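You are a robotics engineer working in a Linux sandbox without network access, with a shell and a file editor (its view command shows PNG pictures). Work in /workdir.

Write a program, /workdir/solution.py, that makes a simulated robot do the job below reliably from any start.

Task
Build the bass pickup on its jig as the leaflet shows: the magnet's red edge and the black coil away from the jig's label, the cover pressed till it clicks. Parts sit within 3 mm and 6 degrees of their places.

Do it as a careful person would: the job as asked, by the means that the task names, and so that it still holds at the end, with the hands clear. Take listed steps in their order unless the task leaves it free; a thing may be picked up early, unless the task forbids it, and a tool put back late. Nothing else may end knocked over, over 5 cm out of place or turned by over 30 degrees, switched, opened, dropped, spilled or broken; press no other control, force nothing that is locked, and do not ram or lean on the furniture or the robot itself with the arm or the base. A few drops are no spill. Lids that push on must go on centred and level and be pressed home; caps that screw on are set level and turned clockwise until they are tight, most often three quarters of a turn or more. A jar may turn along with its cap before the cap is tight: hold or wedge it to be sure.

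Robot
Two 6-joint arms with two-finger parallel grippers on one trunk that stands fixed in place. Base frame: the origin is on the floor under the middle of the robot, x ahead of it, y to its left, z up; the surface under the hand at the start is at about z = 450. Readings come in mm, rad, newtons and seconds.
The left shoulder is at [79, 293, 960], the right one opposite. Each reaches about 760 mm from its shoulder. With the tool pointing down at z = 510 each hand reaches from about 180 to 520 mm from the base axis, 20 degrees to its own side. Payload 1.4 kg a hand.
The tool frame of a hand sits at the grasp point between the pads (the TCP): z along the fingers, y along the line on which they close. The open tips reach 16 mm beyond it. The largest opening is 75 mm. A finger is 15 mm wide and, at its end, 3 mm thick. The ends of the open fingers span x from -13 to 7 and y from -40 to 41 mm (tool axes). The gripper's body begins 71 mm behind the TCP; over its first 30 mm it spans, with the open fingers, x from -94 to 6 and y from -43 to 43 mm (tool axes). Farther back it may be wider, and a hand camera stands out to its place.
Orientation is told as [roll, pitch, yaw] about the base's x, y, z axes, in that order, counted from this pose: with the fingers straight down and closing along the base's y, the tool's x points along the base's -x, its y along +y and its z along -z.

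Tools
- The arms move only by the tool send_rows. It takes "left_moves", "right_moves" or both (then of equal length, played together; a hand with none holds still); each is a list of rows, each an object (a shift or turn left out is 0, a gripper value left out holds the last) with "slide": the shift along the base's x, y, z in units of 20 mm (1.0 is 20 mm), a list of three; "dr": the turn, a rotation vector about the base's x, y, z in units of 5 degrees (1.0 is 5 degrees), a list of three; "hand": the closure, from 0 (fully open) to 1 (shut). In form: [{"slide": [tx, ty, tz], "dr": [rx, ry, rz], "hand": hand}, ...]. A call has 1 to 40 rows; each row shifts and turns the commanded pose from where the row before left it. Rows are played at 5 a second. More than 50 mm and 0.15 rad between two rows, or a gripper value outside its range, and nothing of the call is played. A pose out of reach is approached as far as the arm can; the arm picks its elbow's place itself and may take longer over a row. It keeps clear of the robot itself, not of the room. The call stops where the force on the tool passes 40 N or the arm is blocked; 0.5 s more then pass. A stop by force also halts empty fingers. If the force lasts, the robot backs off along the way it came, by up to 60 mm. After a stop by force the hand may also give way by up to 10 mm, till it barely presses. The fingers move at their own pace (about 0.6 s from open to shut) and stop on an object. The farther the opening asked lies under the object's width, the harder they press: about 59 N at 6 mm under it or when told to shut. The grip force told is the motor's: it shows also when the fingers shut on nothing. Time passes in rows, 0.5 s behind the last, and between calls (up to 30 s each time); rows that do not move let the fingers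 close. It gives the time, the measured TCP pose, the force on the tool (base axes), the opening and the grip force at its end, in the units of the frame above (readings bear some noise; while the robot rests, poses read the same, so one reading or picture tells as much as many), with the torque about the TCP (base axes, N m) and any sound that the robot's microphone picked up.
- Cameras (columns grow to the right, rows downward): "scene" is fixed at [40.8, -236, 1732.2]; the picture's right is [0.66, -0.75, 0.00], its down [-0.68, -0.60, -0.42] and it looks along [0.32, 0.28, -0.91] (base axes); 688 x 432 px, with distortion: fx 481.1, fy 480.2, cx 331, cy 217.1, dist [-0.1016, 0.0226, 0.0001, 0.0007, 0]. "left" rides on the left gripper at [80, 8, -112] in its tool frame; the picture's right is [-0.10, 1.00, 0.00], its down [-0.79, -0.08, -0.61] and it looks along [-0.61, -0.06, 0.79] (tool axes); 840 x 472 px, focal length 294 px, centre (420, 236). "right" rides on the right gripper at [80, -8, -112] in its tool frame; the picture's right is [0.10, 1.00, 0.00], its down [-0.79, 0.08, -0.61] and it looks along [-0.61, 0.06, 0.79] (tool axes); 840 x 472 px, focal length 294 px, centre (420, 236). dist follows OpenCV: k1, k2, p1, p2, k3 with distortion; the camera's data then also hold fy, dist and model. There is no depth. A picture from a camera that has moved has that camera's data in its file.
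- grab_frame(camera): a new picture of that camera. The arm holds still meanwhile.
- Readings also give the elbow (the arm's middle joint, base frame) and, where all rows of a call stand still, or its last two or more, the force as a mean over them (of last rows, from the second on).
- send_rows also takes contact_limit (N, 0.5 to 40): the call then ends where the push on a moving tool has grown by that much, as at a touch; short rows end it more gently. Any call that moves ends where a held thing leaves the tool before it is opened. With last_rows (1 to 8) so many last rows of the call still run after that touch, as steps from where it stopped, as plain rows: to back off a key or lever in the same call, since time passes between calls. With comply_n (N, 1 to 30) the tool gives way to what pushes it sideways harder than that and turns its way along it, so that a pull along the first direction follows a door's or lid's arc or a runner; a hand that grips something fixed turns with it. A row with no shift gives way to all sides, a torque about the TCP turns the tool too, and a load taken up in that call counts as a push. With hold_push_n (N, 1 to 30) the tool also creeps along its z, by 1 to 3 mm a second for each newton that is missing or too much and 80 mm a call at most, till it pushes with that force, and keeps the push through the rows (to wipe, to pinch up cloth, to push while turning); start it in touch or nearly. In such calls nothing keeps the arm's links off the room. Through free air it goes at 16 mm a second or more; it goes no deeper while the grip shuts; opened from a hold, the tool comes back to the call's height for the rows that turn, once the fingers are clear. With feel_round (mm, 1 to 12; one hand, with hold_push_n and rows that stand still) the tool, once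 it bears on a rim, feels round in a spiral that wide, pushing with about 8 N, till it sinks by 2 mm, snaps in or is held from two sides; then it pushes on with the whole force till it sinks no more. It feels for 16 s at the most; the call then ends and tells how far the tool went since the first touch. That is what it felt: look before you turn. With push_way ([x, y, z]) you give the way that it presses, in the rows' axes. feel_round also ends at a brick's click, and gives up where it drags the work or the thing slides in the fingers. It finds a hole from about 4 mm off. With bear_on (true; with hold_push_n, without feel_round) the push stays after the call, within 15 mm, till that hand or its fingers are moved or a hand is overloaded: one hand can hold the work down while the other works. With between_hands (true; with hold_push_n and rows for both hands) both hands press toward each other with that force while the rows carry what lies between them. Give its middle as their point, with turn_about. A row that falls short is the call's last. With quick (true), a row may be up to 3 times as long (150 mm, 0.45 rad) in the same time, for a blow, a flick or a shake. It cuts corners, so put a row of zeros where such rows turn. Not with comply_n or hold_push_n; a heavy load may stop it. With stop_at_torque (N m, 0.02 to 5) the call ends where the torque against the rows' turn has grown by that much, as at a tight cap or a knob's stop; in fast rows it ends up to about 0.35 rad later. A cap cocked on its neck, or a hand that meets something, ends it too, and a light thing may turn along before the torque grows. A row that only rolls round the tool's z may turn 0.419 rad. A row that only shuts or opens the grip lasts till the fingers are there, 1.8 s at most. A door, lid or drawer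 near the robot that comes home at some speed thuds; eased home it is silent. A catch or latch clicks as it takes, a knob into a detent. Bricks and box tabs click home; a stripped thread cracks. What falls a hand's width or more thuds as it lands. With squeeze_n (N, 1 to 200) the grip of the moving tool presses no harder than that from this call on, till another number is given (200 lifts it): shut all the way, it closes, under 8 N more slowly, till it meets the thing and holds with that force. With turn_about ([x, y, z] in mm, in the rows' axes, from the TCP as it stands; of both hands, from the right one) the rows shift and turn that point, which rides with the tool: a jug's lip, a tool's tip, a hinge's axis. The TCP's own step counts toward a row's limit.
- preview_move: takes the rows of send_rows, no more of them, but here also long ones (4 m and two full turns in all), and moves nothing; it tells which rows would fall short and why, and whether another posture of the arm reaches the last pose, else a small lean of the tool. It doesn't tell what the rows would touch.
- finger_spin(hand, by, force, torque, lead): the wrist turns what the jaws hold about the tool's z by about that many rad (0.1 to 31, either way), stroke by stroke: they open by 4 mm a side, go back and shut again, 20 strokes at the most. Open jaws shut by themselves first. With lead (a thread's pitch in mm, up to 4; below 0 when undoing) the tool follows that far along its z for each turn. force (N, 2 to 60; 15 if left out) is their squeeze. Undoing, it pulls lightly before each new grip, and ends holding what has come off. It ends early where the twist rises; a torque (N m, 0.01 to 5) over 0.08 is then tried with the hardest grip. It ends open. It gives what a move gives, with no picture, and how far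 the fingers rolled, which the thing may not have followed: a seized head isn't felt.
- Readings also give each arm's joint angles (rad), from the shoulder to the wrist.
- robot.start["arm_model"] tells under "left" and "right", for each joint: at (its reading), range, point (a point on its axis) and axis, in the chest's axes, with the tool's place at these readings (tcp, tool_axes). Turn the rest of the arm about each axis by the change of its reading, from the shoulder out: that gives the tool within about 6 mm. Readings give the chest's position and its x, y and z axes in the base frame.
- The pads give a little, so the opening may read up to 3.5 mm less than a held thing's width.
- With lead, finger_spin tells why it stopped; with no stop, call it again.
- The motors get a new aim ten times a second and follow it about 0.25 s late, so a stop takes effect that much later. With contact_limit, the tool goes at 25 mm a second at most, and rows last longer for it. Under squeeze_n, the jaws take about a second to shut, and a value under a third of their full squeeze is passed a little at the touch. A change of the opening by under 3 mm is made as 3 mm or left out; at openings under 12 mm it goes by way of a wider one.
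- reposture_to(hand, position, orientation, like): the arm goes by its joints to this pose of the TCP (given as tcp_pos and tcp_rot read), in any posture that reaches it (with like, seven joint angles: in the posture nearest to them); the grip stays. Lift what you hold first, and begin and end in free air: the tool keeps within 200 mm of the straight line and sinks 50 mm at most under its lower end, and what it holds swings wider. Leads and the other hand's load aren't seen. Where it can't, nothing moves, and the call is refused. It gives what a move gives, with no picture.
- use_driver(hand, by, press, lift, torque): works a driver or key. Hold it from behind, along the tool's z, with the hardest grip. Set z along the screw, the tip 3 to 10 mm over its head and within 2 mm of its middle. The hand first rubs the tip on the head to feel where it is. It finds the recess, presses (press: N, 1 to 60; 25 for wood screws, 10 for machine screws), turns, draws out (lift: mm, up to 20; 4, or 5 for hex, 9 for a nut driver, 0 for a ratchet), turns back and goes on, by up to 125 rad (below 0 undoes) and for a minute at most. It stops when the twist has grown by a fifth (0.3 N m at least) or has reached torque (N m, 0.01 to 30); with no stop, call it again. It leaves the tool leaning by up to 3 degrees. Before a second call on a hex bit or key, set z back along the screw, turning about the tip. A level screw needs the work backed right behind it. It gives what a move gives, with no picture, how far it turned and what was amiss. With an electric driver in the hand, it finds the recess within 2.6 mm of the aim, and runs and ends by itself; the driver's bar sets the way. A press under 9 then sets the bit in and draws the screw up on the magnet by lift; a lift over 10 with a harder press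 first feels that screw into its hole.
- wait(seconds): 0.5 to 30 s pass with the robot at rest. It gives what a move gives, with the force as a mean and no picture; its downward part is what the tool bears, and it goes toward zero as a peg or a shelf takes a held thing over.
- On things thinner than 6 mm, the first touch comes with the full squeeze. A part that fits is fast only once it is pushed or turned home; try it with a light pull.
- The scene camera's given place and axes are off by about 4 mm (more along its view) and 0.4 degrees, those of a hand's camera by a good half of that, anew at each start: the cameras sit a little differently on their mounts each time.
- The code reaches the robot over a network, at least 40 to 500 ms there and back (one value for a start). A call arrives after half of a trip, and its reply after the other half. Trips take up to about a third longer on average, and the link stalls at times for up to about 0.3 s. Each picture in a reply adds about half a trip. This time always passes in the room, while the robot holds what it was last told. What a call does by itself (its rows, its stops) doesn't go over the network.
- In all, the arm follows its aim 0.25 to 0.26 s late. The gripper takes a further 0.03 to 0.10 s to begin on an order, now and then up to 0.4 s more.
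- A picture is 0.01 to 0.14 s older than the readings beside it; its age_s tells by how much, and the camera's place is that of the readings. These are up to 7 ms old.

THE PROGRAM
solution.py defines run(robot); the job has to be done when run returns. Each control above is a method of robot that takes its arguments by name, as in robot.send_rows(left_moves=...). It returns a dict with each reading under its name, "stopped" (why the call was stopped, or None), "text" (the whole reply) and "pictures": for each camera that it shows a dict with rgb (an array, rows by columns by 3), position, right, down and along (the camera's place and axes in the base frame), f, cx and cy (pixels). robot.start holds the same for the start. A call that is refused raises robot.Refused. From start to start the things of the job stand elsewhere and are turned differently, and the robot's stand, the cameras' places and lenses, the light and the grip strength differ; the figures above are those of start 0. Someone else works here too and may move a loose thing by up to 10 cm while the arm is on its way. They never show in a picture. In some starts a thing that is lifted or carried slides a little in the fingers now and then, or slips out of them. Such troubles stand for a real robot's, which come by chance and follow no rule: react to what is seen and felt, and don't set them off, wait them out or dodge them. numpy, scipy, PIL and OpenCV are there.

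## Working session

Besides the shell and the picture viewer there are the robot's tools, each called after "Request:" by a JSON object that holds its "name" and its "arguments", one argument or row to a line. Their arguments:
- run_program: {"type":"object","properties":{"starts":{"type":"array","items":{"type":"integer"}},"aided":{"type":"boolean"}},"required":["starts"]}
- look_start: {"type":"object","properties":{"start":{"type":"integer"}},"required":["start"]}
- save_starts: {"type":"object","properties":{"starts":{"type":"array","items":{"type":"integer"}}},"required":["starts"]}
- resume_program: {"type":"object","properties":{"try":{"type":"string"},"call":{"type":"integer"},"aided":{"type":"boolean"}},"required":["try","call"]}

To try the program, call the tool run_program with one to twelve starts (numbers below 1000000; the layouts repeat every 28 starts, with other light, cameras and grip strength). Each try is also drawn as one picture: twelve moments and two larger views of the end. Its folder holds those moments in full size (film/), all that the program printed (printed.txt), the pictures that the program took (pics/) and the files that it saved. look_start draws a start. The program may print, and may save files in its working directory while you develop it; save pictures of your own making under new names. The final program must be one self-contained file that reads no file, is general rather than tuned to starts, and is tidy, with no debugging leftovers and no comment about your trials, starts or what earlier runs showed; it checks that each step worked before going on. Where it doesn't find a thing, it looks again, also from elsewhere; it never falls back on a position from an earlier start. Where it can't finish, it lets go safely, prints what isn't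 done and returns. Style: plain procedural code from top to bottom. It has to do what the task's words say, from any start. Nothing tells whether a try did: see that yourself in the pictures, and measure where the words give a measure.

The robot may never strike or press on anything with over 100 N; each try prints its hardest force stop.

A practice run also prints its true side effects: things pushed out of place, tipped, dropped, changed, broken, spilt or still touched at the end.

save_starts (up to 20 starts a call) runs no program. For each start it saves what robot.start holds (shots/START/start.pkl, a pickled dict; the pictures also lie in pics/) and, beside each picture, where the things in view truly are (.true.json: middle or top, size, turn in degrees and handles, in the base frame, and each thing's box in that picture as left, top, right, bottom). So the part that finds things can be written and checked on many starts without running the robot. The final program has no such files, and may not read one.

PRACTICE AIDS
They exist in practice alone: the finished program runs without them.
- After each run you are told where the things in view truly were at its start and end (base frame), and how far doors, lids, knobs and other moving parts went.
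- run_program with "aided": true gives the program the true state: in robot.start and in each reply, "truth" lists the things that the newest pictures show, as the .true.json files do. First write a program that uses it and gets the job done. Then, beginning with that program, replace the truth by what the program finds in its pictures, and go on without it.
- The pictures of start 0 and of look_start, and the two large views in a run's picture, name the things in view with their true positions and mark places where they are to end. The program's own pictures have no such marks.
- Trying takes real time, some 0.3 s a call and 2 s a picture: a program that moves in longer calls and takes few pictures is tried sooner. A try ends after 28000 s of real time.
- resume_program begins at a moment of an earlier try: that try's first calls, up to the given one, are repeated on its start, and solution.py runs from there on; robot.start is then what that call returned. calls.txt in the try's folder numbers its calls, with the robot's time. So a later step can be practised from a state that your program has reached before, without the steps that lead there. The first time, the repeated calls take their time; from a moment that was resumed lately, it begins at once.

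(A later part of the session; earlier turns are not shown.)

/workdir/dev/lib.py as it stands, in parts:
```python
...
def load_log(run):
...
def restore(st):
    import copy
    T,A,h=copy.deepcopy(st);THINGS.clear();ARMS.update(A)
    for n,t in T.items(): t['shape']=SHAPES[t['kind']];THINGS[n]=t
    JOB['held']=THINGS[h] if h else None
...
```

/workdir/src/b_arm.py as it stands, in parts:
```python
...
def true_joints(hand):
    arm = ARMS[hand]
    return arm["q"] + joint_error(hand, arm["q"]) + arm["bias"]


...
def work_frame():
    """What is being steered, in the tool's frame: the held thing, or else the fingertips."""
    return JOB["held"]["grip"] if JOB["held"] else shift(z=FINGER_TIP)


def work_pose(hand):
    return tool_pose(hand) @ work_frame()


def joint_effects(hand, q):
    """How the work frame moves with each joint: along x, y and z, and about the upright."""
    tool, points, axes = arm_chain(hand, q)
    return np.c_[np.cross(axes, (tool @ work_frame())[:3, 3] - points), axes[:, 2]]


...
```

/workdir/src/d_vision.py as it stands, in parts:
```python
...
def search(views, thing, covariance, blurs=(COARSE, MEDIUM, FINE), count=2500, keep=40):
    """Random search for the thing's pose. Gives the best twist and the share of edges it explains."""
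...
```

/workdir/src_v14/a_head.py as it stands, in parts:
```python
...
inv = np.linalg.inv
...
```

```bash
cd /workdir && cat src/h_job.py dev/hooks.py build.sh
```

```text
# ---------------------------------------------------------------- the job

def step_of(name, kind, on, at, entry, drop, tolerance):
    """A part goes to a place on another.

    Its guides begin at the height entry and take it within the tolerance; it is let go at the height drop.
    """
    return {"name": name, "kind": kind, "on": on, "at": at, "entry": entry, "drop": drop, "tolerance": tolerance}


STEPS = [step_of("plate", "plate", "jig", (0, 0, 16), 12.5, 0, 0.9),
         step_of("magnet", "magnet", "plate", (0, 0, 2.5), 4, 0, 0.9),
         step_of("cream coil", "coil", "plate", (0, -12, 10.5), 8.5, 0, 0.8),
         step_of("black coil", "coil", "plate", (0, 12, 10.5), 8.5, 5.8, 0.8)]
STEPS += [step_of(f"pole in hole {k + 1} of the {coil}", "pole", coil, (x, 0, -8), 20, 12, 0.5)
          for coil in ("black coil", "cream coil") for k, x in enumerate(POLE_HOLES)]
STEPS += [step_of("cover", "cover", "plate", (0, 0, 2.5), 20, 4, 1.0),
          step_of("ring", "ring", "cover", (0, 0, 0), 23, 18, 1.5)]
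PUSHES = {"plate": 7, "coil": 7, "pole": 7, "cover": 34, "ring": 10}   # the parts that may be pressed home, and how hard


def done(step):
    return step["name"] in THINGS and not THINGS[step["name"]]["loose"]


def parts_for(step):
    return loose_poles() if step["kind"] == "pole" else [THINGS[step["name"]]] if step["name"] in THINGS else []


def nearest_place(thing, step):
    """The pose that completes the step and is nearest to the thing's, and the twist from there to the thing."""
    places = THINGS[step["on"]]["pose"] @ places_for(step)
    place = min(places, key=lambda place: norm(pose_twist(inv(place) @ thing["pose"])[3:]))
    return place, pose_twist(inv(place) @ thing["pose"])


def on_guides(thing, step):
    off = nearest_place(thing, step)[1]
    return norm(off[:2]) < 3 and off[2] < step["entry"] + 2 and norm(off[3:]) < rad(15)


def seated(thing, step):
    """Whether the thing is seen to lie in its place; if so, it is noted as built in."""
    off = nearest_place(thing, step)[1]
    if norm(off[:2]) > 2 or off[2] > (3.5 if step["kind"] == "pole" else 2.2) or norm(off[3:5]) > rad(3):
        return False
    if step["kind"] == "cover" and not JOB["clicked"]:
        return False
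    del THINGS[thing["name"]]
    settle(add_thing(step["name"], step["kind"], THINGS[step["on"]]["pose"] @ shift(*step["at"]), KNOWN))
    THINGS[step["name"]]["loose"] = False
    return True


def inspect(hand, thing):
    """Looks how a thing lies on its guides. Tells whether it is there."""
    thing["freedom"] = ON_GUIDES
    return still_there(hand, thing, 4)


def fetch(step):
    """Picks up a part for the step, first of all one that is stuck there. Gives the hand that holds it, or None."""
    for thing in sorted(parts_for(step), key=lambda thing: not on_guides(thing, step)):
        plan = choose_grasp(thing, step)
        if plan:
            if pick(thing, plan):
                return plan["hand"]
            set_fingers(plan["hand"], plan["opening"])
            return None
    return None


def bring(step):
    """Sets a part on the guides of the step, with a change of grip if need be. Gives the part, or None."""
    for _ in range(4):
        hand = fetch(step)
        if not hand:
            return None
        thing, home = JOB["held"], JOB["held"]["prior"]
        JOB["clicked"] = False
        look(hand)
        offset = choose_place(hand, step)
        if offset is not None and place(hand, offset, step):
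            return thing if inspect(hand, thing) else None
        if not (holding(hand) and set_down(hand, [*spots_for(hand, step)[0], home])) or is_on_edge(thing):
            return None
    return None


def build_in(step):
    """Tries to carry out a step. Tells whether it is done."""
    there = [thing for thing in parts_for(step) if on_guides(thing, step)]
    if there and seated(there[0], step):
        return True
    thing = there[0] if there and step["kind"] in PUSHES and not JOB.get("pressed") else bring(step)
    JOB["pressed"] = False
    for _ in range(3):
        if not thing or not on_guides(thing, step):
            return False
        if seated(thing, step):
            return True
        hand = step["kind"] in PUSHES and push_home(thing, PUSHES[step["kind"]])
        JOB["pressed"] = True
        if not (hand and inspect(hand, thing)):
            return False
    return seated(thing, step)


def run(robot):
    set_up(robot)
    for hand in SIDE:
        park(hand)
    known = False
    for step in STEPS:
        JOB.update(setbacks=0, pressed=False)
        while not done(step) and JOB["setbacks"] < 6:
            known = (known or find_everything(survey(), step)) and build_in(step)
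            JOB["setbacks"] += 1
        if not done(step):
            print("Not done:", ", ".join(step["name"] for step in STEPS if not done(step)))
            break
    for hand in SIDE:
        park(hand)


# ======== dev hooks
import pickle as _pk, traceback as _tb, copy as _cp, time as _tm, resource as _rs
np.set_printoptions(precision=2,suppress=True,linewidth=200);cv2.setNumThreads(1)
_E=[None,-1];_OUT=[];_FL={}
def _p(*a):
    _OUT.append(f"{JOB['reply']['time_s']:5.0f} "+' '.join(f'{x:.2f}' if isinstance(x,float) else str(x) for x in a))
def _d(t): return np.r_[t[:3],np.degrees(t[3:])].round(1)
def _snap(): return {n:{k:v for k,v in t.items() if k!='shape'} for n,t in THINGS.items()},_cp.deepcopy(ARMS),JOB['held'] and JOB['held']['name']
def _wrap(name,after=None,before=None):
    f=globals()[name]
    def g(*a,**k):
        b=before(*a,**k) if before else None
        r=f(*a,**k)
        if after: after(r,b,*a,**k)
        return r
    globals()[name]=g
def _flush():
    if 'f' not in _FL: _FL['f']=open('log.pkl','wb')
    if _E[0]: _pk.dump(_E[0],_FL['f']);_FL['f'].flush()
    open('out.txt','w').write('\n'.join(_OUT)+'\n')
_make=make_view
def make_view(hand,picture):
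    _flush();_E[1]+=1
    if JOB['reply']['time_s']>3000 or JOB['setbacks']>3: raise SystemExit('capped')
    _E[0]=dict(hand=hand,pic={k:v for k,v in picture.items() if k!='rgb'},state=_snap(),t=JOB['reply']['time_s'],job=_cp.deepcopy({k:v for k,v in JOB.items() if k in('misses','let_go','setbacks')}))
    return _make(hand,picture)
def _look(r,b,hand,sought=None,scope=1.0):
    _E[0].update(after=_snap(),sought=sought and sought['name'],scope=scope,score=r);h=JOB['held']
    _p(f'  look#{_E[1]}','dtool',_d(pose_twist(inv(b[0])@tool_pose(hand)))[:3],*(('score',float(r),'moved',_d(pose_twist(inv(b[1])@sought['pose']))) if sought else ()),
       *(('held',float(h['score']),_d(pose_twist(h['grip']@inv(h['first grip'])))) if h else ()))
_wrap('look',_look,lambda hand,sought=None,scope=1:(tool_pose(hand),sought and sought['pose']))
def _survey(r,b,views,step):
    _E[0].update(after=_snap(),survey=True,bare=JOB.get('bare'))
    _p(f'SURVEY#{_E[1]}',r,' '.join(f"{n[:7]}:{t['score']:.2f}"+'^'*int(t['freedom'] is PROPPED or t['freedom'] is FALLEN) for n,t in THINGS.items() if 'score' in t and (t['loose'] or n=='rest')))
    bi=[t for t in THINGS.values() if not t['loose'] and t['kind'] in GRIPS]
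    if bi: _p(' built',' '.join(f"{t['kind']}:{search(best_views(views,t,6),t,KNOWN,(FINE,),20,4)[1]:.2f}" for t in bi))
_wrap('find_everything',_survey)
_wrap('find_at_place',lambda r,b,views,step:step['name'] in THINGS and THINGS[step['name']]['freedom'] is ON_GUIDES and _p(' at place',b,float(THINGS[step['name']]['score']),_d(nearest_place(THINGS[step['name']],step)[1])),lambda views,step:step['name'] in THINGS and (THINGS[step['name']]['score'].round(2),_d(nearest_place(THINGS[step['name']],step)[1])))
def _desc(T): return f"({T[0,3]:.0f},{T[1,3]:.0f}) yaw{np.degrees(np.arctan2(-T[0,1],T[1,1])):.0f} lean{np.degrees(np.arcsin(-T[2,0])):.0f}"
_wrap('choose_grasp',lambda r,b,thing,step:_p('PLAN',thing['name'],'EDGE'*is_on_edge(thing)+'FALLEN'*(thing['freedom'] is FALLEN),*((r['hand'],float(r['cost']),_desc(r['pose']@r['approach']),'tip',carry(r['grasp'],[.6,0,16]).round(),'skew',np.degrees(norm(pose_twist(inv(r['grasp'])@r['approach'])[3:])).round(),'open',round(r['opening'])) if r else ('none',))))
_wrap('choose_place',lambda r,b,hand,step:_p(' to',None if r is None else (step['on'],True,_desc(THINGS[step['on']]['pose']@r@inv(JOB['held']['grip'])))))
_wrap('set_down',lambda r,b,hand,spots:_p(' SETDOWN',r,len(spots),b['pose'][:3,3],_desc(b['pose']@inv(b['grip']))),lambda *a:JOB['held'])
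_wrap('pick',lambda r,b,thing,plan:_p(' pick',r,'open',ARMS[plan['hand']]['opening'],'off',_d(pose_twist(thing['grip']@plan['grasp'])) if r else ''))
_wrap('enter',lambda r,b,hand,base,offset,step:_p('  enter',r,*((_d(pose_twist(inv(base['pose']@offset)@work_pose(hand))),JOB['reply'][hand+'_wrist_force']) if JOB['held'] else ())),lambda hand,base,offset,step:_FL.update(place=base['pose']@offset))
_wrap('dip',lambda r,b,hand,depth:_p('  dip',r,float(depth),(work_pose(hand)-b)[:3,3],JOB['reply'][hand+'_wrist_force']),lambda hand,depth:work_pose(hand))
_wrap('draw',lambda r,b,hand,way:_p('  draw',b,'->',_d(pose_twist(inv(_FL['place'])@work_pose(hand))),JOB['reply'][hand+'_wrist_force']),lambda hand,way:_d(pose_twist(inv(_FL['place'])@work_pose(hand))))
_wrap('press',lambda r,b,hand,force:_p('  press',JOB['clicked'],(work_pose(hand)-b)[:3,3],_desc(b),*[f'{f[2]:.0f}N:{p[2]-b[2,3]:.1f}' for f,p in _F[-12:]]),lambda hand,force:(_F.clear(),work_pose(hand))[1])
_F=[]
def trace(count,miss,high,turn,across): _OUT[-1]+=f' | {count} miss {miss:.1f} high {high:.1f} tilt {np.degrees(norm(turn[:2])):.1f}'
_pv={}
def _wr(r,b,hand,tool,opening=None):
    if not r: _p('  refused',hand,_desc(tool),_pv.get('t','')[20:110])
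_wrap('within_reach',_wr)
_wrap('place',lambda r,b,*a:_p(' place',r))
_wrap('seated',lambda r,b,thing,step:_p(' SEATED',step['name'],r,b),lambda thing,step:_d(nearest_place(thing,step)[1]))
_wrap('holding',lambda r,b,hand:b and not r and _p(' LOST',b['name'],ARMS[hand]['opening'],JOB['let_go'][b['name']][:3,3]),lambda hand:JOB['held'])
_wrap('reset_command',None,lambda hand:JOB['reply']['time_s']>3 and _p('  !!CUT',JOB['reply']['stopped']))
def _snd(r,b,hand,*a,**k):
    _F.append((JOB['reply'][hand+'_wrist_force'],work_pose(hand)[:3,3].round(1).tolist()))
    for l in JOB['reply']['text'].split('\n'):
        if not l.startswith(('left','right','chest','time','stop')) and l.strip(): _p('  >>',l)
_wrap('play',_snd)
_run=run
def run(robot):
    t0=_tm.time();pm=robot.preview_move
    def pv(**k):
        r=pm(**k);_pv['t']=r['text'];return r
    try: robot.preview_move=pv
    except Exception: pass
    try: _run(robot)
    except (Exception,SystemExit): _OUT.append(_tb.format_exc())
    _flush()
    print('real',round(_tm.time()-t0),'cpu',round(_tm.process_time()),'MB',_rs.getrusage(0).ru_maxrss//1000,'seated',sum(map(done,STEPS)),'surveys',sum('SURVEY' in l for l in _OUT),'misses',sum('enter False' in l for l in _OUT),'lost',sum('LOST' in l for l in _OUT),_OUT[-1][-150:] if 'Traceback' in _OUT[-1] else '')
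cd /workdir; cat src/*.py > solution.py; [ "$1" = final ] || cat dev/hooks.py >> solution.py; python -m py_compile solution.py && wc -l solution.py
```

```bash
cd /workdir && cat dev/lib.py dev/ed.py dev/brief.py; ls runs | tail -12
```

```text
# dev: loads src parts into one namespace
import glob,pickle,sys,time,os
def load_src(ns,upto='z'):
    for f in sorted(glob.glob('/workdir/src/*.py')):
        if os.path.basename(f)[0]<=upto: exec(compile(open(f).read(),f,'exec'),ns)
load_src(globals())
np.set_printoptions(precision=2,suppress=True,linewidth=170)
class FakeRobot:
    Refused=KeyError
    def reposture_to(s,**k): raise KeyError
    def preview_move(s,**k): return {'text':''}
def load_survey(run):
    out,st,cams=pickle.load(open(f'/workdir/runs/{run}/survey.pkl','rb'))
    r=FakeRobot();r.start=dict(st,pictures=cams);set_up(r)
    for o in out: o['pic']['rgb']=cv2.imdecode(o['pic']['rgb'],1)
    return out
def survey_views(run):
    out=load_survey(run);V=[]
    for o in out:
        a=ARMS[o['hand']];a['q']=o['q'];a['opening']=o['opening']
        v=make_view(o['hand'],o['pic']);v['tag']=o['tag'];V.append(v)
    return V
def truth(start):
    import json
    T=[]
    for f in glob.glob(f'/workdir/shots/{start%28}/**/*.true.json',recursive=True):
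        d=json.load(open(f));d=d if isinstance(d,list) else d['things']
        for t in d:
            if not any(t['name']==u['name'] and t['centre']==u['centre'] for u in T): T.append(t)
    return T
def overlay(view,things=None,sc=1,crop=None,mask=True,r=1):
    im=view['rgb'][...,::-1].copy();o=np.zeros(2)
    if mask:
        e=cv2.morphologyEx(view['free'].astype(np.uint8),cv2.MORPH_GRADIENT,np.ones((2,2)));im[e>0]=(0,255,0)
    if crop is not None:
        o=np.clip(np.array(crop[:2])-np.array(crop[2:])/2,0,np.array(im.shape[1::-1])-crop[2:]).astype(int);im=im[o[1]:o[1]+crop[3],o[0]:o[0]+crop[2]]
    im=cv2.resize(im,None,fx=sc,fy=sc,interpolation=cv2.INTER_CUBIC if sc>=1 else cv2.INTER_AREA)
    for t in (THINGS.values() if things is None else things):
        e=visible_edges(view,t)
        for p in project(view,carry(t['pose'],e[:,:3])): cv2.circle(im,tuple((((p-o+.5)*sc-.5)*16).astype(int).tolist()),int(12*r),(255,0,255),-1,cv2.LINE_AA,4)
    return im
def montage(ims,nc,out='/workdir/tmp/a.png'):
    ims=list(ims)
    while len(ims)%nc: ims.append(ims[0]*0)
    cv2.imwrite(out,np.vstack([np.hstack(ims[i:i+nc]) for i in range(0,len(ims),nc)]))
def calibrated(run,tag='cal'):
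    V=survey_views(run);T,E,B=pickle.load(open(f'/workdir/tmp/{tag}_{run}.pkl','rb'))
    for n,t in T.items(): t['shape']=SHAPES[t['kind']];THINGS[n]=t
    for h in SIDE: ARMS[h]['errors']=E[h]
    for v,b in zip(V,B): v['bias']=b;place_view(v)
    return V
def save_cal(run,V,tag='cal'): pickle.dump((dict(THINGS),{h:ARMS[h]['errors'] for h in SIDE},[v['bias'] for v in V]),open(f'/workdir/tmp/{tag}_{run}.pkl','wb'))
def ortho_img(V,pose,hx,hy,z,res=.33,grid=10):
    G=np.stack(np.meshgrid(np.arange(-hx,hx,res),np.arange(hy,-hy,-res),[z],indexing='xy'),-1)[:,:,0];G=carry(pose,G)
    A=0;W=1e-9
    for v in V:
        p=project(v,G).astype(np.float32);w=sample(v['free'],p)*(200/norm(G-v['pose'][:3,3],axis=2))**6
        A=A+w[...,None]*tones(v,cv2.remap(v['rgb'],p[...,0],p[...,1],1));W=W+w
    im=np.clip(np.exp(A/W[...,None])*135-10,0,255).astype(np.uint8)[...,::-1].copy()
    for x in np.arange(-200,201,grid):
        for y in np.arange(-200,201,grid): cv2.circle(im,(int((x+hx)/res),int((hy-y)/res)),1 if x or y else 3,(255,0,255),-1)
    return im
TN={'base plate':'plate','bar magnet':'magnet','black coil':'black coil','cream coil':'cream coil','mounting ring':'ring','pickup cover':'cover'}
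def centre(t): return carry(t['pose'],[0,0,{'plate':9.5}.get(t['kind'],t['shape']['size'][2]/2)])
def tilt(t): return np.degrees(np.arccos(t['pose'][2,2]))
def truth_frame(run):
    TT=truth(int(run.split('start')[1]));T={TN[t['name']]:t for t in TT if t['name'] in TN and TN[t['name']] in THINGS}
    B=np.array([centre(THINGS[n])[:2] for n in T]);A=np.array([T[n]['centre'][:2] for n in T])
    a,b=A-A.mean(0),B-B.mean(0);th=np.arctan2((a[:,0]*b[:,1]-a[:,1]*b[:,0]).sum(),(a*b).sum())
    G=shift(*B.mean(0))@spin(2,th)@shift(*-A.mean(0))
    return G,[dict(t,centre=carry(G,t['centre'])) for t in TT]
def load_log(run):
    global LOG,PICS
    f=open(f'/workdir/runs/{run}/log.pkl','rb');LOG=[]
    try:
        while 1: LOG.append(pickle.load(f))
    except (EOFError,pickle.UnpicklingError): pass
    if isinstance(LOG[0],tuple): LOG=LOG[0][0]
    for e in LOG: e['pic'].pop('rgb',0)
    PICS=sorted((p for p in glob.glob(f'/workdir/runs/{run}/pics/*.png') if '/000_' not in p),key=lambda p:int(os.path.basename(p).split('_')[0]))
    JOB.update(held=None,misses=[],clicked=False,robot=None,lost={},setbacks=0);return LOG,None
def restore(st):
    import copy
    T,A,h=copy.deepcopy(st);THINGS.clear();ARMS.update(A)
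    for n,t in T.items(): t['shape']=SHAPES[t['kind']];THINGS[n]=t
    JOB['held']=THINGS[h] if h else None
def log_view(k,after=True):
    e=LOG[k];restore(e['after'] if after and 'after' in e and 'survey' not in e else e['state'])
    v=make_view(e['hand'],dict(e['pic'],rgb=cv2.imread(PICS[k])[...,::-1].copy()))
    if JOB['held']: JOB['held']['pose']=v['tool']@JOB['held']['grip']
    return v
def show(run,ks,nc=2,sc=2,size=(420,280),c=(420,170),**kw):
    load_log(run);ims=[]
    for k in ks:
        im=overlay(log_view(k),sc=sc,crop=c+size,**kw);cv2.putText(im,str(k),(5,25),0,.8,(0,255,255),2);ims.append(im)
    montage(ims,nc)

def trace(*a): pass
def trace2(step,score,pose,n): print(f"{score:.2f}@{nearest_place({'pose':pose},step)[1][2]:.0f}:{n}",end='\n' if nearest_place({'pose':pose},step)[1][2]>17.3 else ' ')
def log_survey(run,last=27,redo=True):
    L,_=load_log(run);V=[log_view(k,False) for k in range(last-27,last+1)]
    JOB.update(L[last].get('job',{'let_go':{}}))
    if redo:
        step=next(s for s in STEPS if not done(s));find_everything(V,step)
        print(' '.join(f"{n[:7]}:{t['score']:.2f}"+'^'*int(t['freedom'] is PROPPED or t['freedom'] is FALLEN) for n,t in THINGS.items() if 'score' in t and (t['loose'] or n=='rest')))
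    return V
def log_state(run,last):
    load_log(run);restore(LOG[last]['after']);JOB.update(bare=LOG[last]['bare'],robot=FakeRobot(),let_go={},misses=[],setbacks=0)
def desc(T): return f"({T[0,3]:.0f},{T[1,3]:.0f}) yaw{np.degrees(np.arctan2(-T[0,1],T[1,1])):.0f} lean{np.degrees(np.arcsin(-T[2,0])):.0f}"
def plan_text(r): return r and f"{r['hand']} {r['cost']:.1f} {desc(r['pose']@r['approach'])} tip {carry(r['grasp'],[.6,0,16]).round()} skew {np.degrees(norm(pose_twist(inv(r['grasp'])@r['approach'])[3:])):.0f} open {r['opening']:.0f}"
def step_named(n): return next(s for s in STEPS if s['name']==n)
def top_view(run,last,sc=2.4):
    load_log(run);A=LOG[last]['after'][1];V=[]
    for k in range(last-27,last+1):
        v=log_view(k,False)
        for h in SIDE: ARMS[h]['errors']=A[h]['errors']
        place_view(v);V.append(v)
    restore(LOG[last]['after'])
    m=bench_mosaic(V,12);im=cv2.resize(np.clip(np.exp(m)*135-10,0,255).astype(np.uint8)[...,::-1],None,fx=sc,fy=sc)
    for t in THINGS.values():
        for c in box_corners(t['shape']['boxes']):
            if t['kind']!='leaflet': cv2.polylines(im,[cv2.convexHull(((cell_of(carry(t['pose'],c))+.5)*sc).astype(np.int32))],1,(255,0,255) if t['loose'] else (0,200,0),1)
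    return im[::-1,::-1]
def sub(f,a,b,c=1):
    s=open(f).read()
    assert s.count(a)>=1,(f,a)
    assert c!=1 or s.count(a)==1,(f,a,s.count(a))
    open(f,'w').write(s.replace(a,b))
def between(f,a,b,new):
    s=open(f).read();i=s.index(a);j=s.index(b,i) if b else len(s)
    open(f,'w').write(s[:i]+new+s[j:])
A,B,C,D,F,P,G,J,H=['/workdir/'+x for x in 'src/a_head.py src/b_arm.py src/c_shapes.py src/d_vision.py src/e_find.py src/f_plan.py src/g_act.py src/h_job.py dev/hooks.py'.split()]
import sys,re
# compact view of out.txt
for run in sys.argv[1:]:
    print('=====',run);cur=''
    for l in open(f'/workdir/runs/{run}/out.txt'):
        l=l.rstrip()
        m=re.search(r'look#(\d+).*\| (\d+) miss (\S+) high (\S+) tilt (\S+)',l)
        if m:
            if m[2]=='0': cur+=f' #{m[1]}['
            cur+=f'{m[3]}/{float(m[4]):.0f} ';continue
        if 'look#' in l:
            s=re.search(r'(score|held) (\S+)',l)
            if s and float(s[2])<.4: cur+=f" (#{re.search(r'look#(\d+)',l)[1]} {s[1]} {s[2]})"
            continue
        if cur: print('      ',cur);cur=''
        print(re.sub(r' +',' ',l)[:230])
027_start8
028_start15
029_start15
030_start11
030_start15
030_start16
030_start19
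030_start20
030_start24
030_start25
030_start5
030_start8
```

```bash
cd /workdir && grep -n "PLAN ring" runs/030_start24/out.txt | head -3; awk '/PLAN ring/{f=1} f' runs/030_start24/out.txt | cut -c1-220 | head -90
```

```text
326: 1504 PLAN ring  left 4.06 (595,123) yaw99 lean-20 tip [ 0. 33.  8.] skew 0.00 open 26
422: 2130 PLAN ring  left 4.10 (595,123) yaw99 lean-20 tip [ 0. 33.  8.] skew 0.00 open 26
518: 2752 PLAN ring  left 4.04 (594,124) yaw99 lean-20 tip [ 0. 33.  8.] skew 0.00 open 26
 1504 PLAN ring  left 4.06 (595,123) yaw99 lean-20 tip [ 0. 33.  8.] skew 0.00 open 26
 1516   look#219 dtool [-0.   0.7  0.6] score 0.86 moved [-0.1 -0.4  0.  -0.   0.   0. ]
 1522   look#220 dtool [ 0.5  0.1 -0. ] score 0.86 moved [-0.3  0.1 -0.   0.  -0.  -0.2] | 0 miss 1.2 high -1.2 tilt 0.7
 1526   look#221 dtool [-0.3 -0.2 -0.2] score 0.87 moved [ 0.4 -0.1 -0.   0.  -0.   0.1] | 0 miss 2.9 high -4.7 tilt 1.0
 1532   dip True -3.71 [ 3.1  -0.08  2.45] [4.7, -0.9, -0.3]
 1532   look#222 dtool [0.4 0.6 0. ] score 0.87 moved [-0.6  0.1 -0.   0.  -0.  -0.1] | 1 miss 1.5 high -2.1 tilt 0.5
 1540   dip True -1.13 [0.1  0.33 0.98] [3.0, -1.1, -0.1]
 1540   look#223 dtool [-0.  -0.4  0.2] score 0.87 moved [-0.  0. -0.  0. -0. -0.] | 2 miss 1.1 high -1.4 tilt 0.3
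 1548  pick True open 7.20 off [ 0.2  0.  -1.4  0.   0.   0. ]
 1548   look#224 dtool [-0.3  0.8  0.8] held 0.88 [ 0.2 -0.  -0.   0.1 -0.1  0. ]
 1548  to ('cover', True, '(485,80) yaw91 lean-20')
 1555   look#225 dtool [ 0.5 -0.3 -0.4] held 0.87 [ 0.1 -0.  -0.1 -0.  -0.  -0. ]
 1560   look#226 dtool [-0.4 -0.1 -0.4] held 0.84 [ 0.1 -0.  -0.1  0.   0.   0. ] | 0 miss 4.2 high -0.2 tilt 1.0
 1562   look#227 dtool [ 0.3  0.1 -0. ] held 0.83 [ 0.1 -0.  -0.1  0.   0.   0. ] | 1 miss 2.6 high 0.6 tilt 0.9
 1564   look#228 dtool [0.3 0.3 0.4] held 0.82 [ 0.1  0.  -0.2 -0.   0.1  0. ] | 2 miss 1.1 high 1.6 tilt 1.2
 1579   dip True 7.58 [-3.36 -0.5  -7.84] [-1.4, 0.6, -0.9]
 1582   draw [-4.8 -4.2 24.7  4.7 -1.9 -0. ] -> [-2.4 -4.  24.   4.9 -2.3  0.1] [1.9, -1.3, -0.1]
 1596   dip False 2.58 [-0.74  0.19  0.08] [-0.2, -0.2, 1.0]
 1598   draw [-2.2 -3.2 24.1  5.1 -2.5  0. ] -> [-3.3 -1.8 23.9  5.2 -2.7 -0.2] [0.8, 0.1, 0.0]
 1613   dip False 2.48 [0.32 1.79 0.04] [2.4, -0.5, 1.6]
 1615   draw [-1.6 -2.2 24.   5.5 -2.7  0. ] -> [-2.1 -1.6 24.1  5.5 -2.8 -0.1] [3.0, -0.8, 1.1]
 1630   dip False 2.62 [-0.09  0.44 -0.01] [2.7, -0.8, 1.0]
 1630   enter False [-1.7 -1.7 24.1  5.6 -2.8 -0.1] [2.7, -0.8, 1.0]
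 1633   look#229 dtool [ 0.6 -0.  -0.4] held 0.83 [ 0.1 -0.  -0.4  0.1  0.3  0.1]
 1637   look#230 dtool [-1.  -0.5 -0.2] held 0.84 [ 0.1 -0.  -0.4  0.1  0.4  0.1] | 0 miss 4.7 high -4.2 tilt 0.5
 1651   dip True -3.23 [3.06 0.06 5.24] [0.6, 0.2, 0.4]
 1651   look#231 dtool [0.6 0.8 0.4] held 0.83 [ 0.1 -0.  -0.2  0.1  0.3  0.1] | 1 miss 4.6 high 0.6 tilt 1.0
 1654   look#232 dtool [ 0.4  0.  -0. ] held 0.85 [ 0.1 -0.  -0.2  0.1  0.3  0.1] | 2 miss 2.1 high 1.7 tilt 1.0
 1656   look#233 dtool [-0.8 -0.5 -0.1] held 0.84 [ 0.1 -0.  -0.2  0.1  0.3  0.1] | 3 miss 0.6 high 2.6 tilt 1.3
 1671   dip True 8.64 [-3.04  0.46 -8.81] [-2.3, -0.2, -0.9]
 1674   draw [-4.5 -3.8 24.8  4.6 -2.  -0.2] -> [-2.3 -3.1 24.3  4.9 -2.4 -0.1] [-0.9, 0.1, 0.2]
 1688   dip False 2.82 [-0.33  0.22 -0.1 ] [3.4, -1.5, 0.8]
 1691   draw [-2.1 -2.7 24.2  5.3 -2.7 -0.2] -> [-3.1 -1.9 24.3  5.3 -2.7 -0.3] [4.4, -0.8, 1.5]
 1705   dip False 2.81 [-0.4  -0.21 -0.24] [2.9, -1.0, 1.9]
 1708   draw [-3.3 -1.5 24.   5.4 -2.8 -0.4] -> [-1.4 -1.8 24.2  5.5 -2.9 -0.2] [3.1, -1.0, 0.9]
 1722   dip False 2.70 [-0.37 -0.29 -0.15] [0.4, 0.2, 1.1]
 1722   enter False [-1.7 -1.6 24.   5.6 -2.9 -0.1] [0.4, 0.2, 1.1]
 1725   look#234 dtool [ 0.6  0.4 -0.2] held 0.85 [ 0.1 -0.  -0.5  0.1  0.6  0.1]
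 1729   look#235 dtool [-0.7 -1.  -0.4] held 0.82 [ 0.1 -0.  -0.5  0.1  0.6  0.1] | 0 miss 4.9 high -4.2 tilt 0.3
 1745   dip True -3.18 [ 2.23 -0.04  3.47] [-0.5, 0.2, -0.1]
 1745   look#236 dtool [0.3 0.6 0.6] held 0.82 [ 0.1 -0.  -0.3  0.1  0.6  0.1] | 1 miss 4.7 high -1.5 tilt 0.6
 1748   look#237 dtool [-0.2 -0.4 -0.4] held 0.83 [ 0.1 -0.  -0.3  0.1  0.6  0.1] | 2 miss 1.9 high -0.3 tilt 0.9
 1750   look#238 dtool [0.3 0.3 0.2] held 0.82 [ 0.1 -0.  -0.3  0.1  0.5  0.1] | 3 miss 0.4 high 0.7 tilt 1.3
 1763   dip True 6.69 [-2.54  0.12 -6.36] [-0.7, 0.5, -0.1]
 1766   draw [-4.6 -4.6 25.3  4.7 -1.8  0. ] -> [-2.2 -3.2 24.4  5.  -2.5 -0. ] [-0.5, -0.1, -0.2]
 1780   dip False 2.91 [-0.98 -0.34  0.18] [3.1, -1.2, 0.1]
 1782   draw [-2.6 -2.2 24.6  5.2 -2.6 -0.1] -> [-2.2 -1.9 24.6  5.2 -2.7 -0.1] [1.9, -0.7, 1.1]
 1798   dip False 3.09 [-1.57  0.52 -0.3 ] [-0.3, -0.5, 0.5]
 1801   draw [-1.6 -0.4 24.3  5.6 -3.  -0.3] -> [-1.9  0.3 24.4  5.7 -3.1 -0.4] [-0.4, 0.5, 1.0]
 1815   dip False 2.90 [ 0.86  2.34 -0.05] [0.9, 0.0, 0.2]
 1815   enter False [ 0.4 -0.5 24.3  5.8 -3.2 -0.1] [0.9, 0.0, 0.2]
 1818   look#239 dtool [0.1 0.4 0.1] held 0.82 [ 0.  -0.  -0.5  0.1  0.9  0.1]
 1822   look#240 dtool [-0.6 -0.6 -0.5] held 0.82 [ 0.  -0.  -0.4  0.1  0.9  0.1] | 0 miss 3.0 high -4.4 tilt 0.5
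 1839   dip True -3.42 [ 2.7  -1.31  7.37] [1.0, 1.0, 0.5]
 1839   look#241 dtool [-0.4 -0.2  0.2] held 0.85 [ 0.  -0.  -0.3  0.1  0.8  0. ] | 1 miss 3.1 high 2.5 tilt 1.3
 1842   look#242 dtool [0.6 0.6 0.8] held 0.83 [ 0.  -0.  -0.3  0.1  0.8  0. ] | 2 miss 1.6 high 3.1 tilt 1.3
 1852   dip True 2.09 [-0.38 -0.02 -1.98] [0.1, -0.1, 0.1]
 1852   look#243 dtool [ 0.5  0.1 -0.4] held 0.84 [ 0.  -0.  -0.2  0.1  0.8  0. ] | 3 miss 1.2 high 1.6 tilt 1.1
 1866   dip True 7.56 [-2.48  0.97 -7.68] [-1.0, 0.6, 0.2]
 1869   draw [-3.7 -5.4 24.8  4.5 -2.2  0.2] -> [-1.8 -1.6 24.4  5.4 -2.8  0.2] [-0.9, 0.2, 0.5]
 1883   dip False 2.95 [-0.95 -1.19  0.18] [1.7, -0.2, 0.7]
 1886   draw [-3.  -0.6 24.6  5.5 -2.9 -0. ] -> [-1.2 -0.2 24.5  5.7 -3.1  0.1] [-1.9, -0.2, 1.1]
 1902   dip False 3.04 [-0.22  0.34 -0.55] [-1.6, -0.2, 1.8]
 1904   draw [-0.9  0.  24.   5.9 -3.2  0.2] -> [-1.   0.5 24.1  6.  -3.3  0.2] [3.0, 0.3, 0.5]
 1919   dip False 2.62 [-0.3   0.06 -0.06] [1.0, -0.6, 0.8]
 1919   enter False [-0.9  0.7 24.1  6.2 -3.2  0.4] [1.0, -0.6, 0.8]
 1922   look#244 dtool [ 0.1 -0.  -0.4] held 0.87 [-0.  -0.  -0.4  0.   1.2 -0. ]
 1926   look#245 dtool [-0.2 -0.   0.1] held 0.84 [-0.1 -0.  -0.3  0.   1.2  0. ] | 0 miss 4.5 high -4.5 tilt 0.3
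 1939   dip True -3.46 [ 1.19 -1.32  4.74] [0.0, -0.1, -1.3]
 1939   look#246 dtool [-0.6 -0.5 -0. ] held 0.84 [-0.1 -0.  -0.2  0.1  1.2  0. ] | 1 miss 4.3 high 0.0 tilt 0.8
 1942   look#247 dtool [0.3 0.4 0.1] held 0.84 [-0.1 -0.  -0.2  0.1  1.2  0. ] | 2 miss 2.5 high 0.9 tilt 0.8
 1944   look#248 dtool [-0.  -0.3 -0.2] held 0.84 [-0.1 -0.  -0.2  0.   1.2  0. ] | 3 miss 1.4 high 2.0 tilt 1.4
 1958   dip True 8.00 [-2.78  0.76 -7.6 ] [-2.2, 0.3, -0.3]
 1960   draw [-4.1 -5.5 25.4  4.4 -2.   0.2] -> [-1.4 -3.7 24.3  4.9 -2.6  0.2] [0.0, 1.0, -0.2]
 1975   dip False 2.81 [-2.26  1.03  0.04] [-1.6, 0.6, 0.5]
 1978   draw [-0.3 -1.4 24.3  5.5 -3.   0.2] -> [-1.5  0.  24.5  5.6 -3.1 -0.1] [-0.3, 0.5, 0.6]
 1993   dip False 3.00 [-0.28  0.74 -0.27] [-1.9, 0.1, 0.4]
 1996   draw [-0.8  0.3 24.2  5.8 -3.2  0.1] -> [ 1.1  0.1 24.5  6.  -3.2  0.2] [-0.3, -0.3, 0.8]
 2011   dip False 3.04 [-1.25 -1.89 -0.34] [0.7, -0.4, 0.5]
 2011   enter False [-0.7  1.3 24.2  6.1 -3.4 -0.1] [0.7, -0.4, 0.5]
 2014   look#249 dtool [0.1 0.4 0.1] held 0.81 [-0.  -0.  -0.6  0.1  1.5  0.1]
 2018   look#250 dtool [-0.2 -0.3 -0.2] held 0.86 [-0.1 -0.  -0.5  0.1  1.5  0.1] | 0 miss 5.3 high -5.8 tilt 0.9
 2035   dip True -4.84 [ 3.27 -0.13  6.16] [-0.2, -0.2, -0.5]
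 2035   look#251 dtool [ 0.6  0.2 -0. ] held 0.83 [-0.1 -0.  -0.4  0.1  1.5  0. ] | 1 miss 4.3 high 0.4 tilt 0.3
 2038   look#252 dtool [-0.2 -0.2  0.5] held 0.83 [-0.1 -0.  -0.3  0.1  1.4  0. ] | 2 miss 1.1 high 1.7 tilt 1.2
 2052   dip True 7.66 [-2.18  0.54 -7.49] [-0.4, 0.7, -0.6]
 2055   draw [-5.1 -5.4 25.1  4.1 -2.5 -0.2] -> [-3.4 -4.4 24.8  4.4 -2.9 -0.2] [1.9, -1.4, 0.9]
 2071   dip False 3.28 [-2.24  0.25 -0.23] [-1.3, -0.1, 0.8]
 2073   draw [-3.1 -2.1 24.5  4.9 -3.1 -0.3] -> [-2.8 -1.  24.5  5.2 -3.3 -0.3] [0.1, -0.5, 0.8]
 2089   dip False 3.07 [-0.09  1.14 -0.28] [3.2, -1.0, 0.0]
```

```bash
cd /workdir && for r in 030_start11 030_start15 030_start16 030_start19 030_start20 027_start1 027_start12 027_start14; do echo == $r; awk '/PLAN ring/{f=1} f' runs/$r/out.txt | grep -v "look#" | cut -c1-200 | head -24; done
```

```text
== 030_start11
 1312 PLAN ring  left 4.73 (600,102) yaw-19 lean25 tip [ 10. -33.   8.] skew 0.00 open 26
 1331   dip True -4.79 [ 2.61 -0.94  3.23] [0.8, -1.2, -0.6]
 1346   dip True 6.40 [-3.89  1.77 -7.86] [-4.5, 1.6, -0.6]
 1355  pick True open 7.00 off [ 0.2  0.  -1.4 -0.   0.2  0. ]
 1355  to ('cover', True, '(510,95) yaw-88 lean25')
 1381   dip True -3.85 [ 2.58 -0.91  5.77] [-1.2, 0.3, 0.4]
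 1394   dip True 7.57 [-2.93 -0.3  -7.51] [-1.4, 1.2, -0.8]
 1396   draw [-5.2  4.  25.  -4.4 -2.1  0.1] -> [ 2.1 -1.2 23.8 -5.7 -3.7  0. ] [0.5, -1.2, 0.5]
 1404   dip True 2.38 [-0.89 -1.98 -5.84] [-1.2, -0.2, 0.3]
 1408   enter True [ 0.3 -0.2 19.1 -0.3 -0.6 -0.1] [0.4, 0.1, 0.1]
 1414  place True
 1414  SEATED ring True [ 0.3 -0.4  0.6  0.1  0.  -0.2]
== 030_start15
 1226 PLAN ring  left 2.51 (463,83) yaw-83 lean-0 tip [10. 33.  6.] skew 0.00 open 26
 1251  pick True open 7.00 off [ 0.9  0.   1.2  0.  -0.1  0. ]
 1251  to ('cover', True, '(341,30) yaw-89 lean-0')
 1277   dip True 7.82 [-1.83  2.72 -7.96] [0.5, -0.8, -0.2]
 1279   draw [-3.9 -5.3 24.9  3.9 -3.   0. ] -> [ 0.8  1.2 25.3  5.5 -3.9 -0.1] [-0.1, 0.1, -1.7]
 1290   dip True 3.82 [-0.23  0.39 -4.14] [-0.8, 2.0, -1.2]
 1294   enter True [ 0.8 -0.1 16.7  0.3 -0.2 -0.1] [0.7, -1.0, 0.0]
 1300  place True
 1300  SEATED ring True [ 0.5  0.4  1.1  0.1 -0.   0. ]
== 030_start16
 1620 PLAN ring  left 3.71 (513,48) yaw-98 lean15 tip [10. 33.  7.] skew 0.00 open 26
 1642  pick True open 7.10 off [ 1.2  0.   0.7  0.  -0.   0. ]
 1642  to ('cover', True, '(394,-8) yaw-87 lean15')
 1664   dip True 6.60 [-1.1   2.03 -6.53] [-1.6, 0.5, -0.1]
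 1666   draw [-3.9 -5.7 25.1  4.3 -2.7 -0.1] -> [ 1.9  1.2 24.3  5.7 -4.  -0.1] [-2.5, 2.0, -0.8]
 1675   dip True 2.78 [-0.62  0.15 -3.95] [-4.3, 2.5, -1.5]
 1679   enter True [ 1.  -0.  17.   0.8 -0.1  0.3] [-1.5, -0.6, 1.3]
 1684  place True
 1684  SEATED ring True [ 0.1 -0.2  0.5  0.1 -0.1 -0.1]
== 030_start19
 1143 PLAN ring  right 2.61 (477,-82) yaw84 lean-0 tip [-10.  33.   6.] skew 0.00 open 26
 1170   dip True 0.83 [-1.23  0.29 -2.19] [1.2, 0.3, -0.2]
 1176  pick True open 7.00 off [-0.6  0.  -0.6  0.  -0.3  0. ]
 1176  to ('cover', True, '(352,-44) yaw90 lean-0')
 1206   dip False 8.18 [-2.31 -2.7  -8.12] [-0.4, -0.1, 0.9]
 1208   draw [ 3.8 -4.4 25.1  4.1  2.9  0.2] -> [-2.4  1.2 26.2  5.4  4.3  0.2] [0.2, 0.9, -2.0]
 1219   dip True 4.71 [-0.06  0.04 -5.09] [-2.5, -1.6, -1.0]
 1223   enter True [-0.8 -0.1 19.7 -0.1 -0.  -0.2] [0.8, -1.7, 1.7]
 1229  place True
 1229  SEATED ring True [-0.4  0.2  1.5  0.2  0.2 -0.1]
== 030_start20
 1017 PLAN ring  right 7.33 (585,-87) yaw139 lean-15 tip [-10.  33.   7.] skew 0.00 open 16
 1039   dip True -0.90 [0.2  0.54 1.02] [2.3, 1.2, 0.0]
 1045  pick True open 7.00 off [ 1.2  0.  -0.8  0.   0.3  0. ]
 1045  to ('cover', True, '(511,-84) yaw-91 lean-15')
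 1070   dip True -2.62 [1.51 1.44 4.49] [2.3, 0.9, -0.3]
 1082   dip True 8.05 [-3.88 -0.14 -8.69] [0.8, 0.3, -0.8]
 1084   draw [ 3.1 -3.5 24.4  4.7  2.5  0. ] -> [-1.7  0.8 26.3  5.7  3.9 -0. ] [0.8, -0.2, -0.3]
 1093   dip True 4.75 [ 0.36 -0.96 -6.76] [0.8, 0.3, -0.3]
 1097   enter True [ 0.3  0.6 19.3 -0.1  0.6 -0.2] [-1.7, -1.1, 1.4]
 1102  place True
 1102  SEATED ring True [-0.2  0.6  1.6 -0.1  0.1  0.3]
== 027_start1
 1545 PLAN ring  right 4.41 (536,-13) yaw-1 lean25 tip [-10. -33.   8.] skew 0.00 open 26
 1575   dip True 3.43 [-1.51 -0.94 -4.83] [-0.7, -0.3, 0.7]
 1594  pick True open 7.00 off [-0.   0.  -0.3  0.   0.5  0. ]
 1594  to ('cover', True, '(453,-50) yaw91 lean25')
 1621   dip True 3.94 [-1.28 -0.8  -5.18] [-3.2, -2.3, -0.3]
 1624   draw [ 4.1  3.6 23.8 -4.4  2.3 -0.2] -> [ 1.   0.8 23.2 -5.4  3.4  0.1] [-1.4, 0.3, 2.4]
 1637   dip True 1.68 [ 1.77 -0.41 -2.02] [-0.9, 0.8, 1.1]
 1642   enter False [ 1.9 -0.3 24.   0.   0.   0.2] [-0.5, -1.2, 0.4]
 1664   dip True -2.93 [1.6  1.48 4.82] [1.0, 0.0, -0.8]
 1679   dip True 7.16 [-2.7  -0.8  -7.46] [0.2, -1.2, -0.6]
 1681   draw [ 5.5  3.6 24.7 -4.8  2.3 -0.1] -> [-1.7 -2.  23.3 -6.3  4.4 -0.1] [0.4, 0.9, -0.5]
 1689   dip True 1.78 [ 0.15  0.37 -1.95] [-1.4, 1.2, 0.7]
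 1694   enter True [-0.8 -0.7 18.1 -0.6  0.5  0. ] [-1.7, -1.8, 0.1]
 1700  place True
 1700  SEATED ring True [-0.6 -0.4  0.7  0.5 -0.2 -0.1]
== 027_start12
 1433 PLAN ring  right 7.47 (577,-31) yaw87 lean45 tip [-10.  33.  10.] skew 0.00 open 26
 1468   dip True 1.65 [-1.67 -0.75 -1.86] [-7.8, -1.7, 0.8]
 1485   dip True -3.83 [2.93 0.47 3.81] [1.7, 1.5, 0.7]
 1495  pick True open 7.00 off [ 0.   0.  -0.2  0.  -0.5  0. ]
 1495  to ('cover', True, '(444,35) yaw89 lean45')
 1523   dip True 6.65 [-2.2  -1.   -7.27] [-2.3, -0.6, 0.1]
 1526   draw [ 4.6 -4.4 24.5  4.6  2.5 -0. ] -> [ 2.4 -2.4 23.2  4.9  3.   0.3] [0.2, 1.0, 0.6]
 1539   dip False 1.60 [-0.95 -0.23 -0.34] [1.2, 1.1, 0.4]
 1542   draw [ 2.1 -1.5 22.9  5.2  3.2  0.3] -> [ 1.8 -1.6 23.   5.   3.2  0.5] [0.0, -0.3, -0.3]
 1554   dip False 1.38 [-0.61 -0.07 -0.07] [0.7, 1.3, 0.5]
 1556   draw [ 1.7 -1.  23.   5.1  3.3  0.7] -> [ 0.5 -0.1 22.4  4.9  3.7  1.1] [-0.1, -0.1, -0.4]
 1562   dip True 0.72 [-0.12 -0.91 -0.63] [-0.6, 0.5, -0.8]
 1566   enter True [ 0.3 -0.6 18.5 -0.2 -0.3 -0.2] [1.3, 0.7, 0.6]
 1572  place True
 1572  SEATED ring True [0.  0.2 0.3 0.2 0.2 0.1]
== 027_start14
 2230 PLAN ring  left 3.53 (500,12) yaw-59 lean15 tip [10. 33.  7.] skew 0.00 open 26
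 2253   dip True -1.13 [ 0.95 -0.23  1.38] [-3.1, 2.1, -1.0]
 2259  pick True open 7.10 off [-1.3  0.  -0.9  0.  -0.2  0. ]
 2259  to ('cover', True, '(390,78) yaw-90 lean15')
 2281   dip True 6.93 [-1.77  2.18 -7.53] [-0.6, 0.0, 0.4]
 2283   draw [-2.6 -4.6 24.4  4.5 -2.7  0.1] -> [-1.9 -1.8 24.3  4.8 -3.2 -0.1] [0.1, -0.9, 0.5]
 2295   dip False 2.75 [-1.88  1.38 -0.28] [0.0, -0.4, 1.7]
 2297   draw [-0.6  0.1 24.   5.5 -3.6 -0.2] -> [ 1.   2.1 23.9  5.7 -4.3 -0.5] [1.1, -0.5, 0.6]
 2307   dip True 2.39 [ 0.98  1.89 -4.6 ] [1.0, -1.5, -0.3]
 2311   enter True [ 1.4 -0.2 20.  -0.2  0.2  0.3] [-1.5, 0.7, 1.6]
 2316  place True
 2316  SEATED ring True [ 0.3 -0.4  1.   0.4 -0.1 -0.5]
```

```bash
cd /workdir && cat > tmp/t1.py <<'E'
exec(open('/workdir/dev/lib.py').read())
import re
for run in ['030_start24','030_start11','030_start15','030_start16','030_start19','030_start20','027_start1','027_start12','027_start14']:
    L=open(f'runs/{run}/out.txt').read().split('\n')
    i=next(k for k,l in enumerate(L) if ' draw ' in l)
    k=int(re.search(r'look#(\d+)',next(l for l in L[i::-1] if 'look#' in l))[1])
    load_log(run);restore(LOG[k]['after']);hand=LOG[k]['hand']
    corner=np.where(inv(work_frame())[:2,3]>0,-1,1)
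    W=work_pose(hand);E=joint_effects(hand,true_joints(hand))
    out=[]
    for c in ([corner[0],corner[1]],[-corner[0],corner[1]]):
        way=W[:3,:3]@np.r_[-9*np.array(c),0]
        ch=np.linalg.solve(E[3:,[0,1,3]].T,np.r_[way[:2],0])
        out.append((way[:2].round(),np.degrees(ch).round(1),(ch@E[3:,2]).round(1)))
    print(run,hand,corner,np.degrees(true_joints(hand)).round(),out)
E
python tmp/t1.py
```

```text
030_start24 left [-1 -1] [ -16.   51.   76.   52.   71. -109.] [(array([-9.,  9.]), array([2.7, 2. , 0.1]), np.float64(-5.5)), (array([-9., -9.]), array([ 1.3, -3.9, -0.1]), np.float64(4.6))]
030_start11 left [-1  1] [-23.  47.  77.  41.  71.  63.] [(array([9., 9.]), array([-0.7,  3.4,  1. ]), np.float64(-2.4)), (array([ 9., -9.]), array([-2.7, -1.2, -0.4]), np.float64(2.0))]
030_start15 left [-1 -1] [-48.  47.  78.  60.  88.  41.] [(array([-9.,  9.]), array([ 2.8, -0.3,  0.1]), np.float64(0.9)), (array([-9., -9.]), array([-0.2, -3.8,  0.2]), np.float64(-3.1))]
030_start16 left [-1 -1] [-42.  50.  69.  54.  78.  44.] [(array([-9.,  9.]), array([2.7, 0. , 0. ]), np.float64(-1.3)), (array([-9., -9.]), array([-0. , -3.7, -0.4]), np.float64(-0.6))]
030_start19 right [ 1 -1] [ 45.  46.  80.  58.  89. -45.] [(array([-9., -9.]), array([ 2.8,  0. , -0. ]), np.float64(0.9)), (array([-9.,  9.]), array([ 0. , -3.9, -0.2]), np.float64(-3.0))]
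030_start20 right [ 1 -1] [ 16.  47.  85.  39.  74. 107.] [(array([9., 9.]), array([-2.7, -2. ,  0.4]), np.float64(4.3)), (array([ 9., -9.]), array([-1.3,  3.7, -0.7]), np.float64(-5.3))]
027_start1 right [1 1] [ 32.  41.  89.  34.  72. -57.] [(array([ 9., -9.]), array([-0.4,  3.5, -1.1]), np.float64(-2.5)), (array([9., 9.]), array([-2.7, -0.8,  0.3]), np.float64(2.1))]
027_start12 right [ 1 -1] [ 33.  49.  80.  26.  54. -45.] [(array([-9., -9.]), array([ 3.1,  0.6, -0.4]), np.float64(-6.4)), (array([-9.,  9.]), array([-0.4, -3.7,  2.2]), np.float64(4.0))]
027_start14 left [-1 -1] [-34.  39.  90.  47.  77.  55.] [(array([-9.,  9.]), array([2.7, 0.7, 0.1]), np.float64(-1.2)), (array([-9., -9.]), array([ 0.5, -3.6, -0.3]), np.float64(-0.6))]
```

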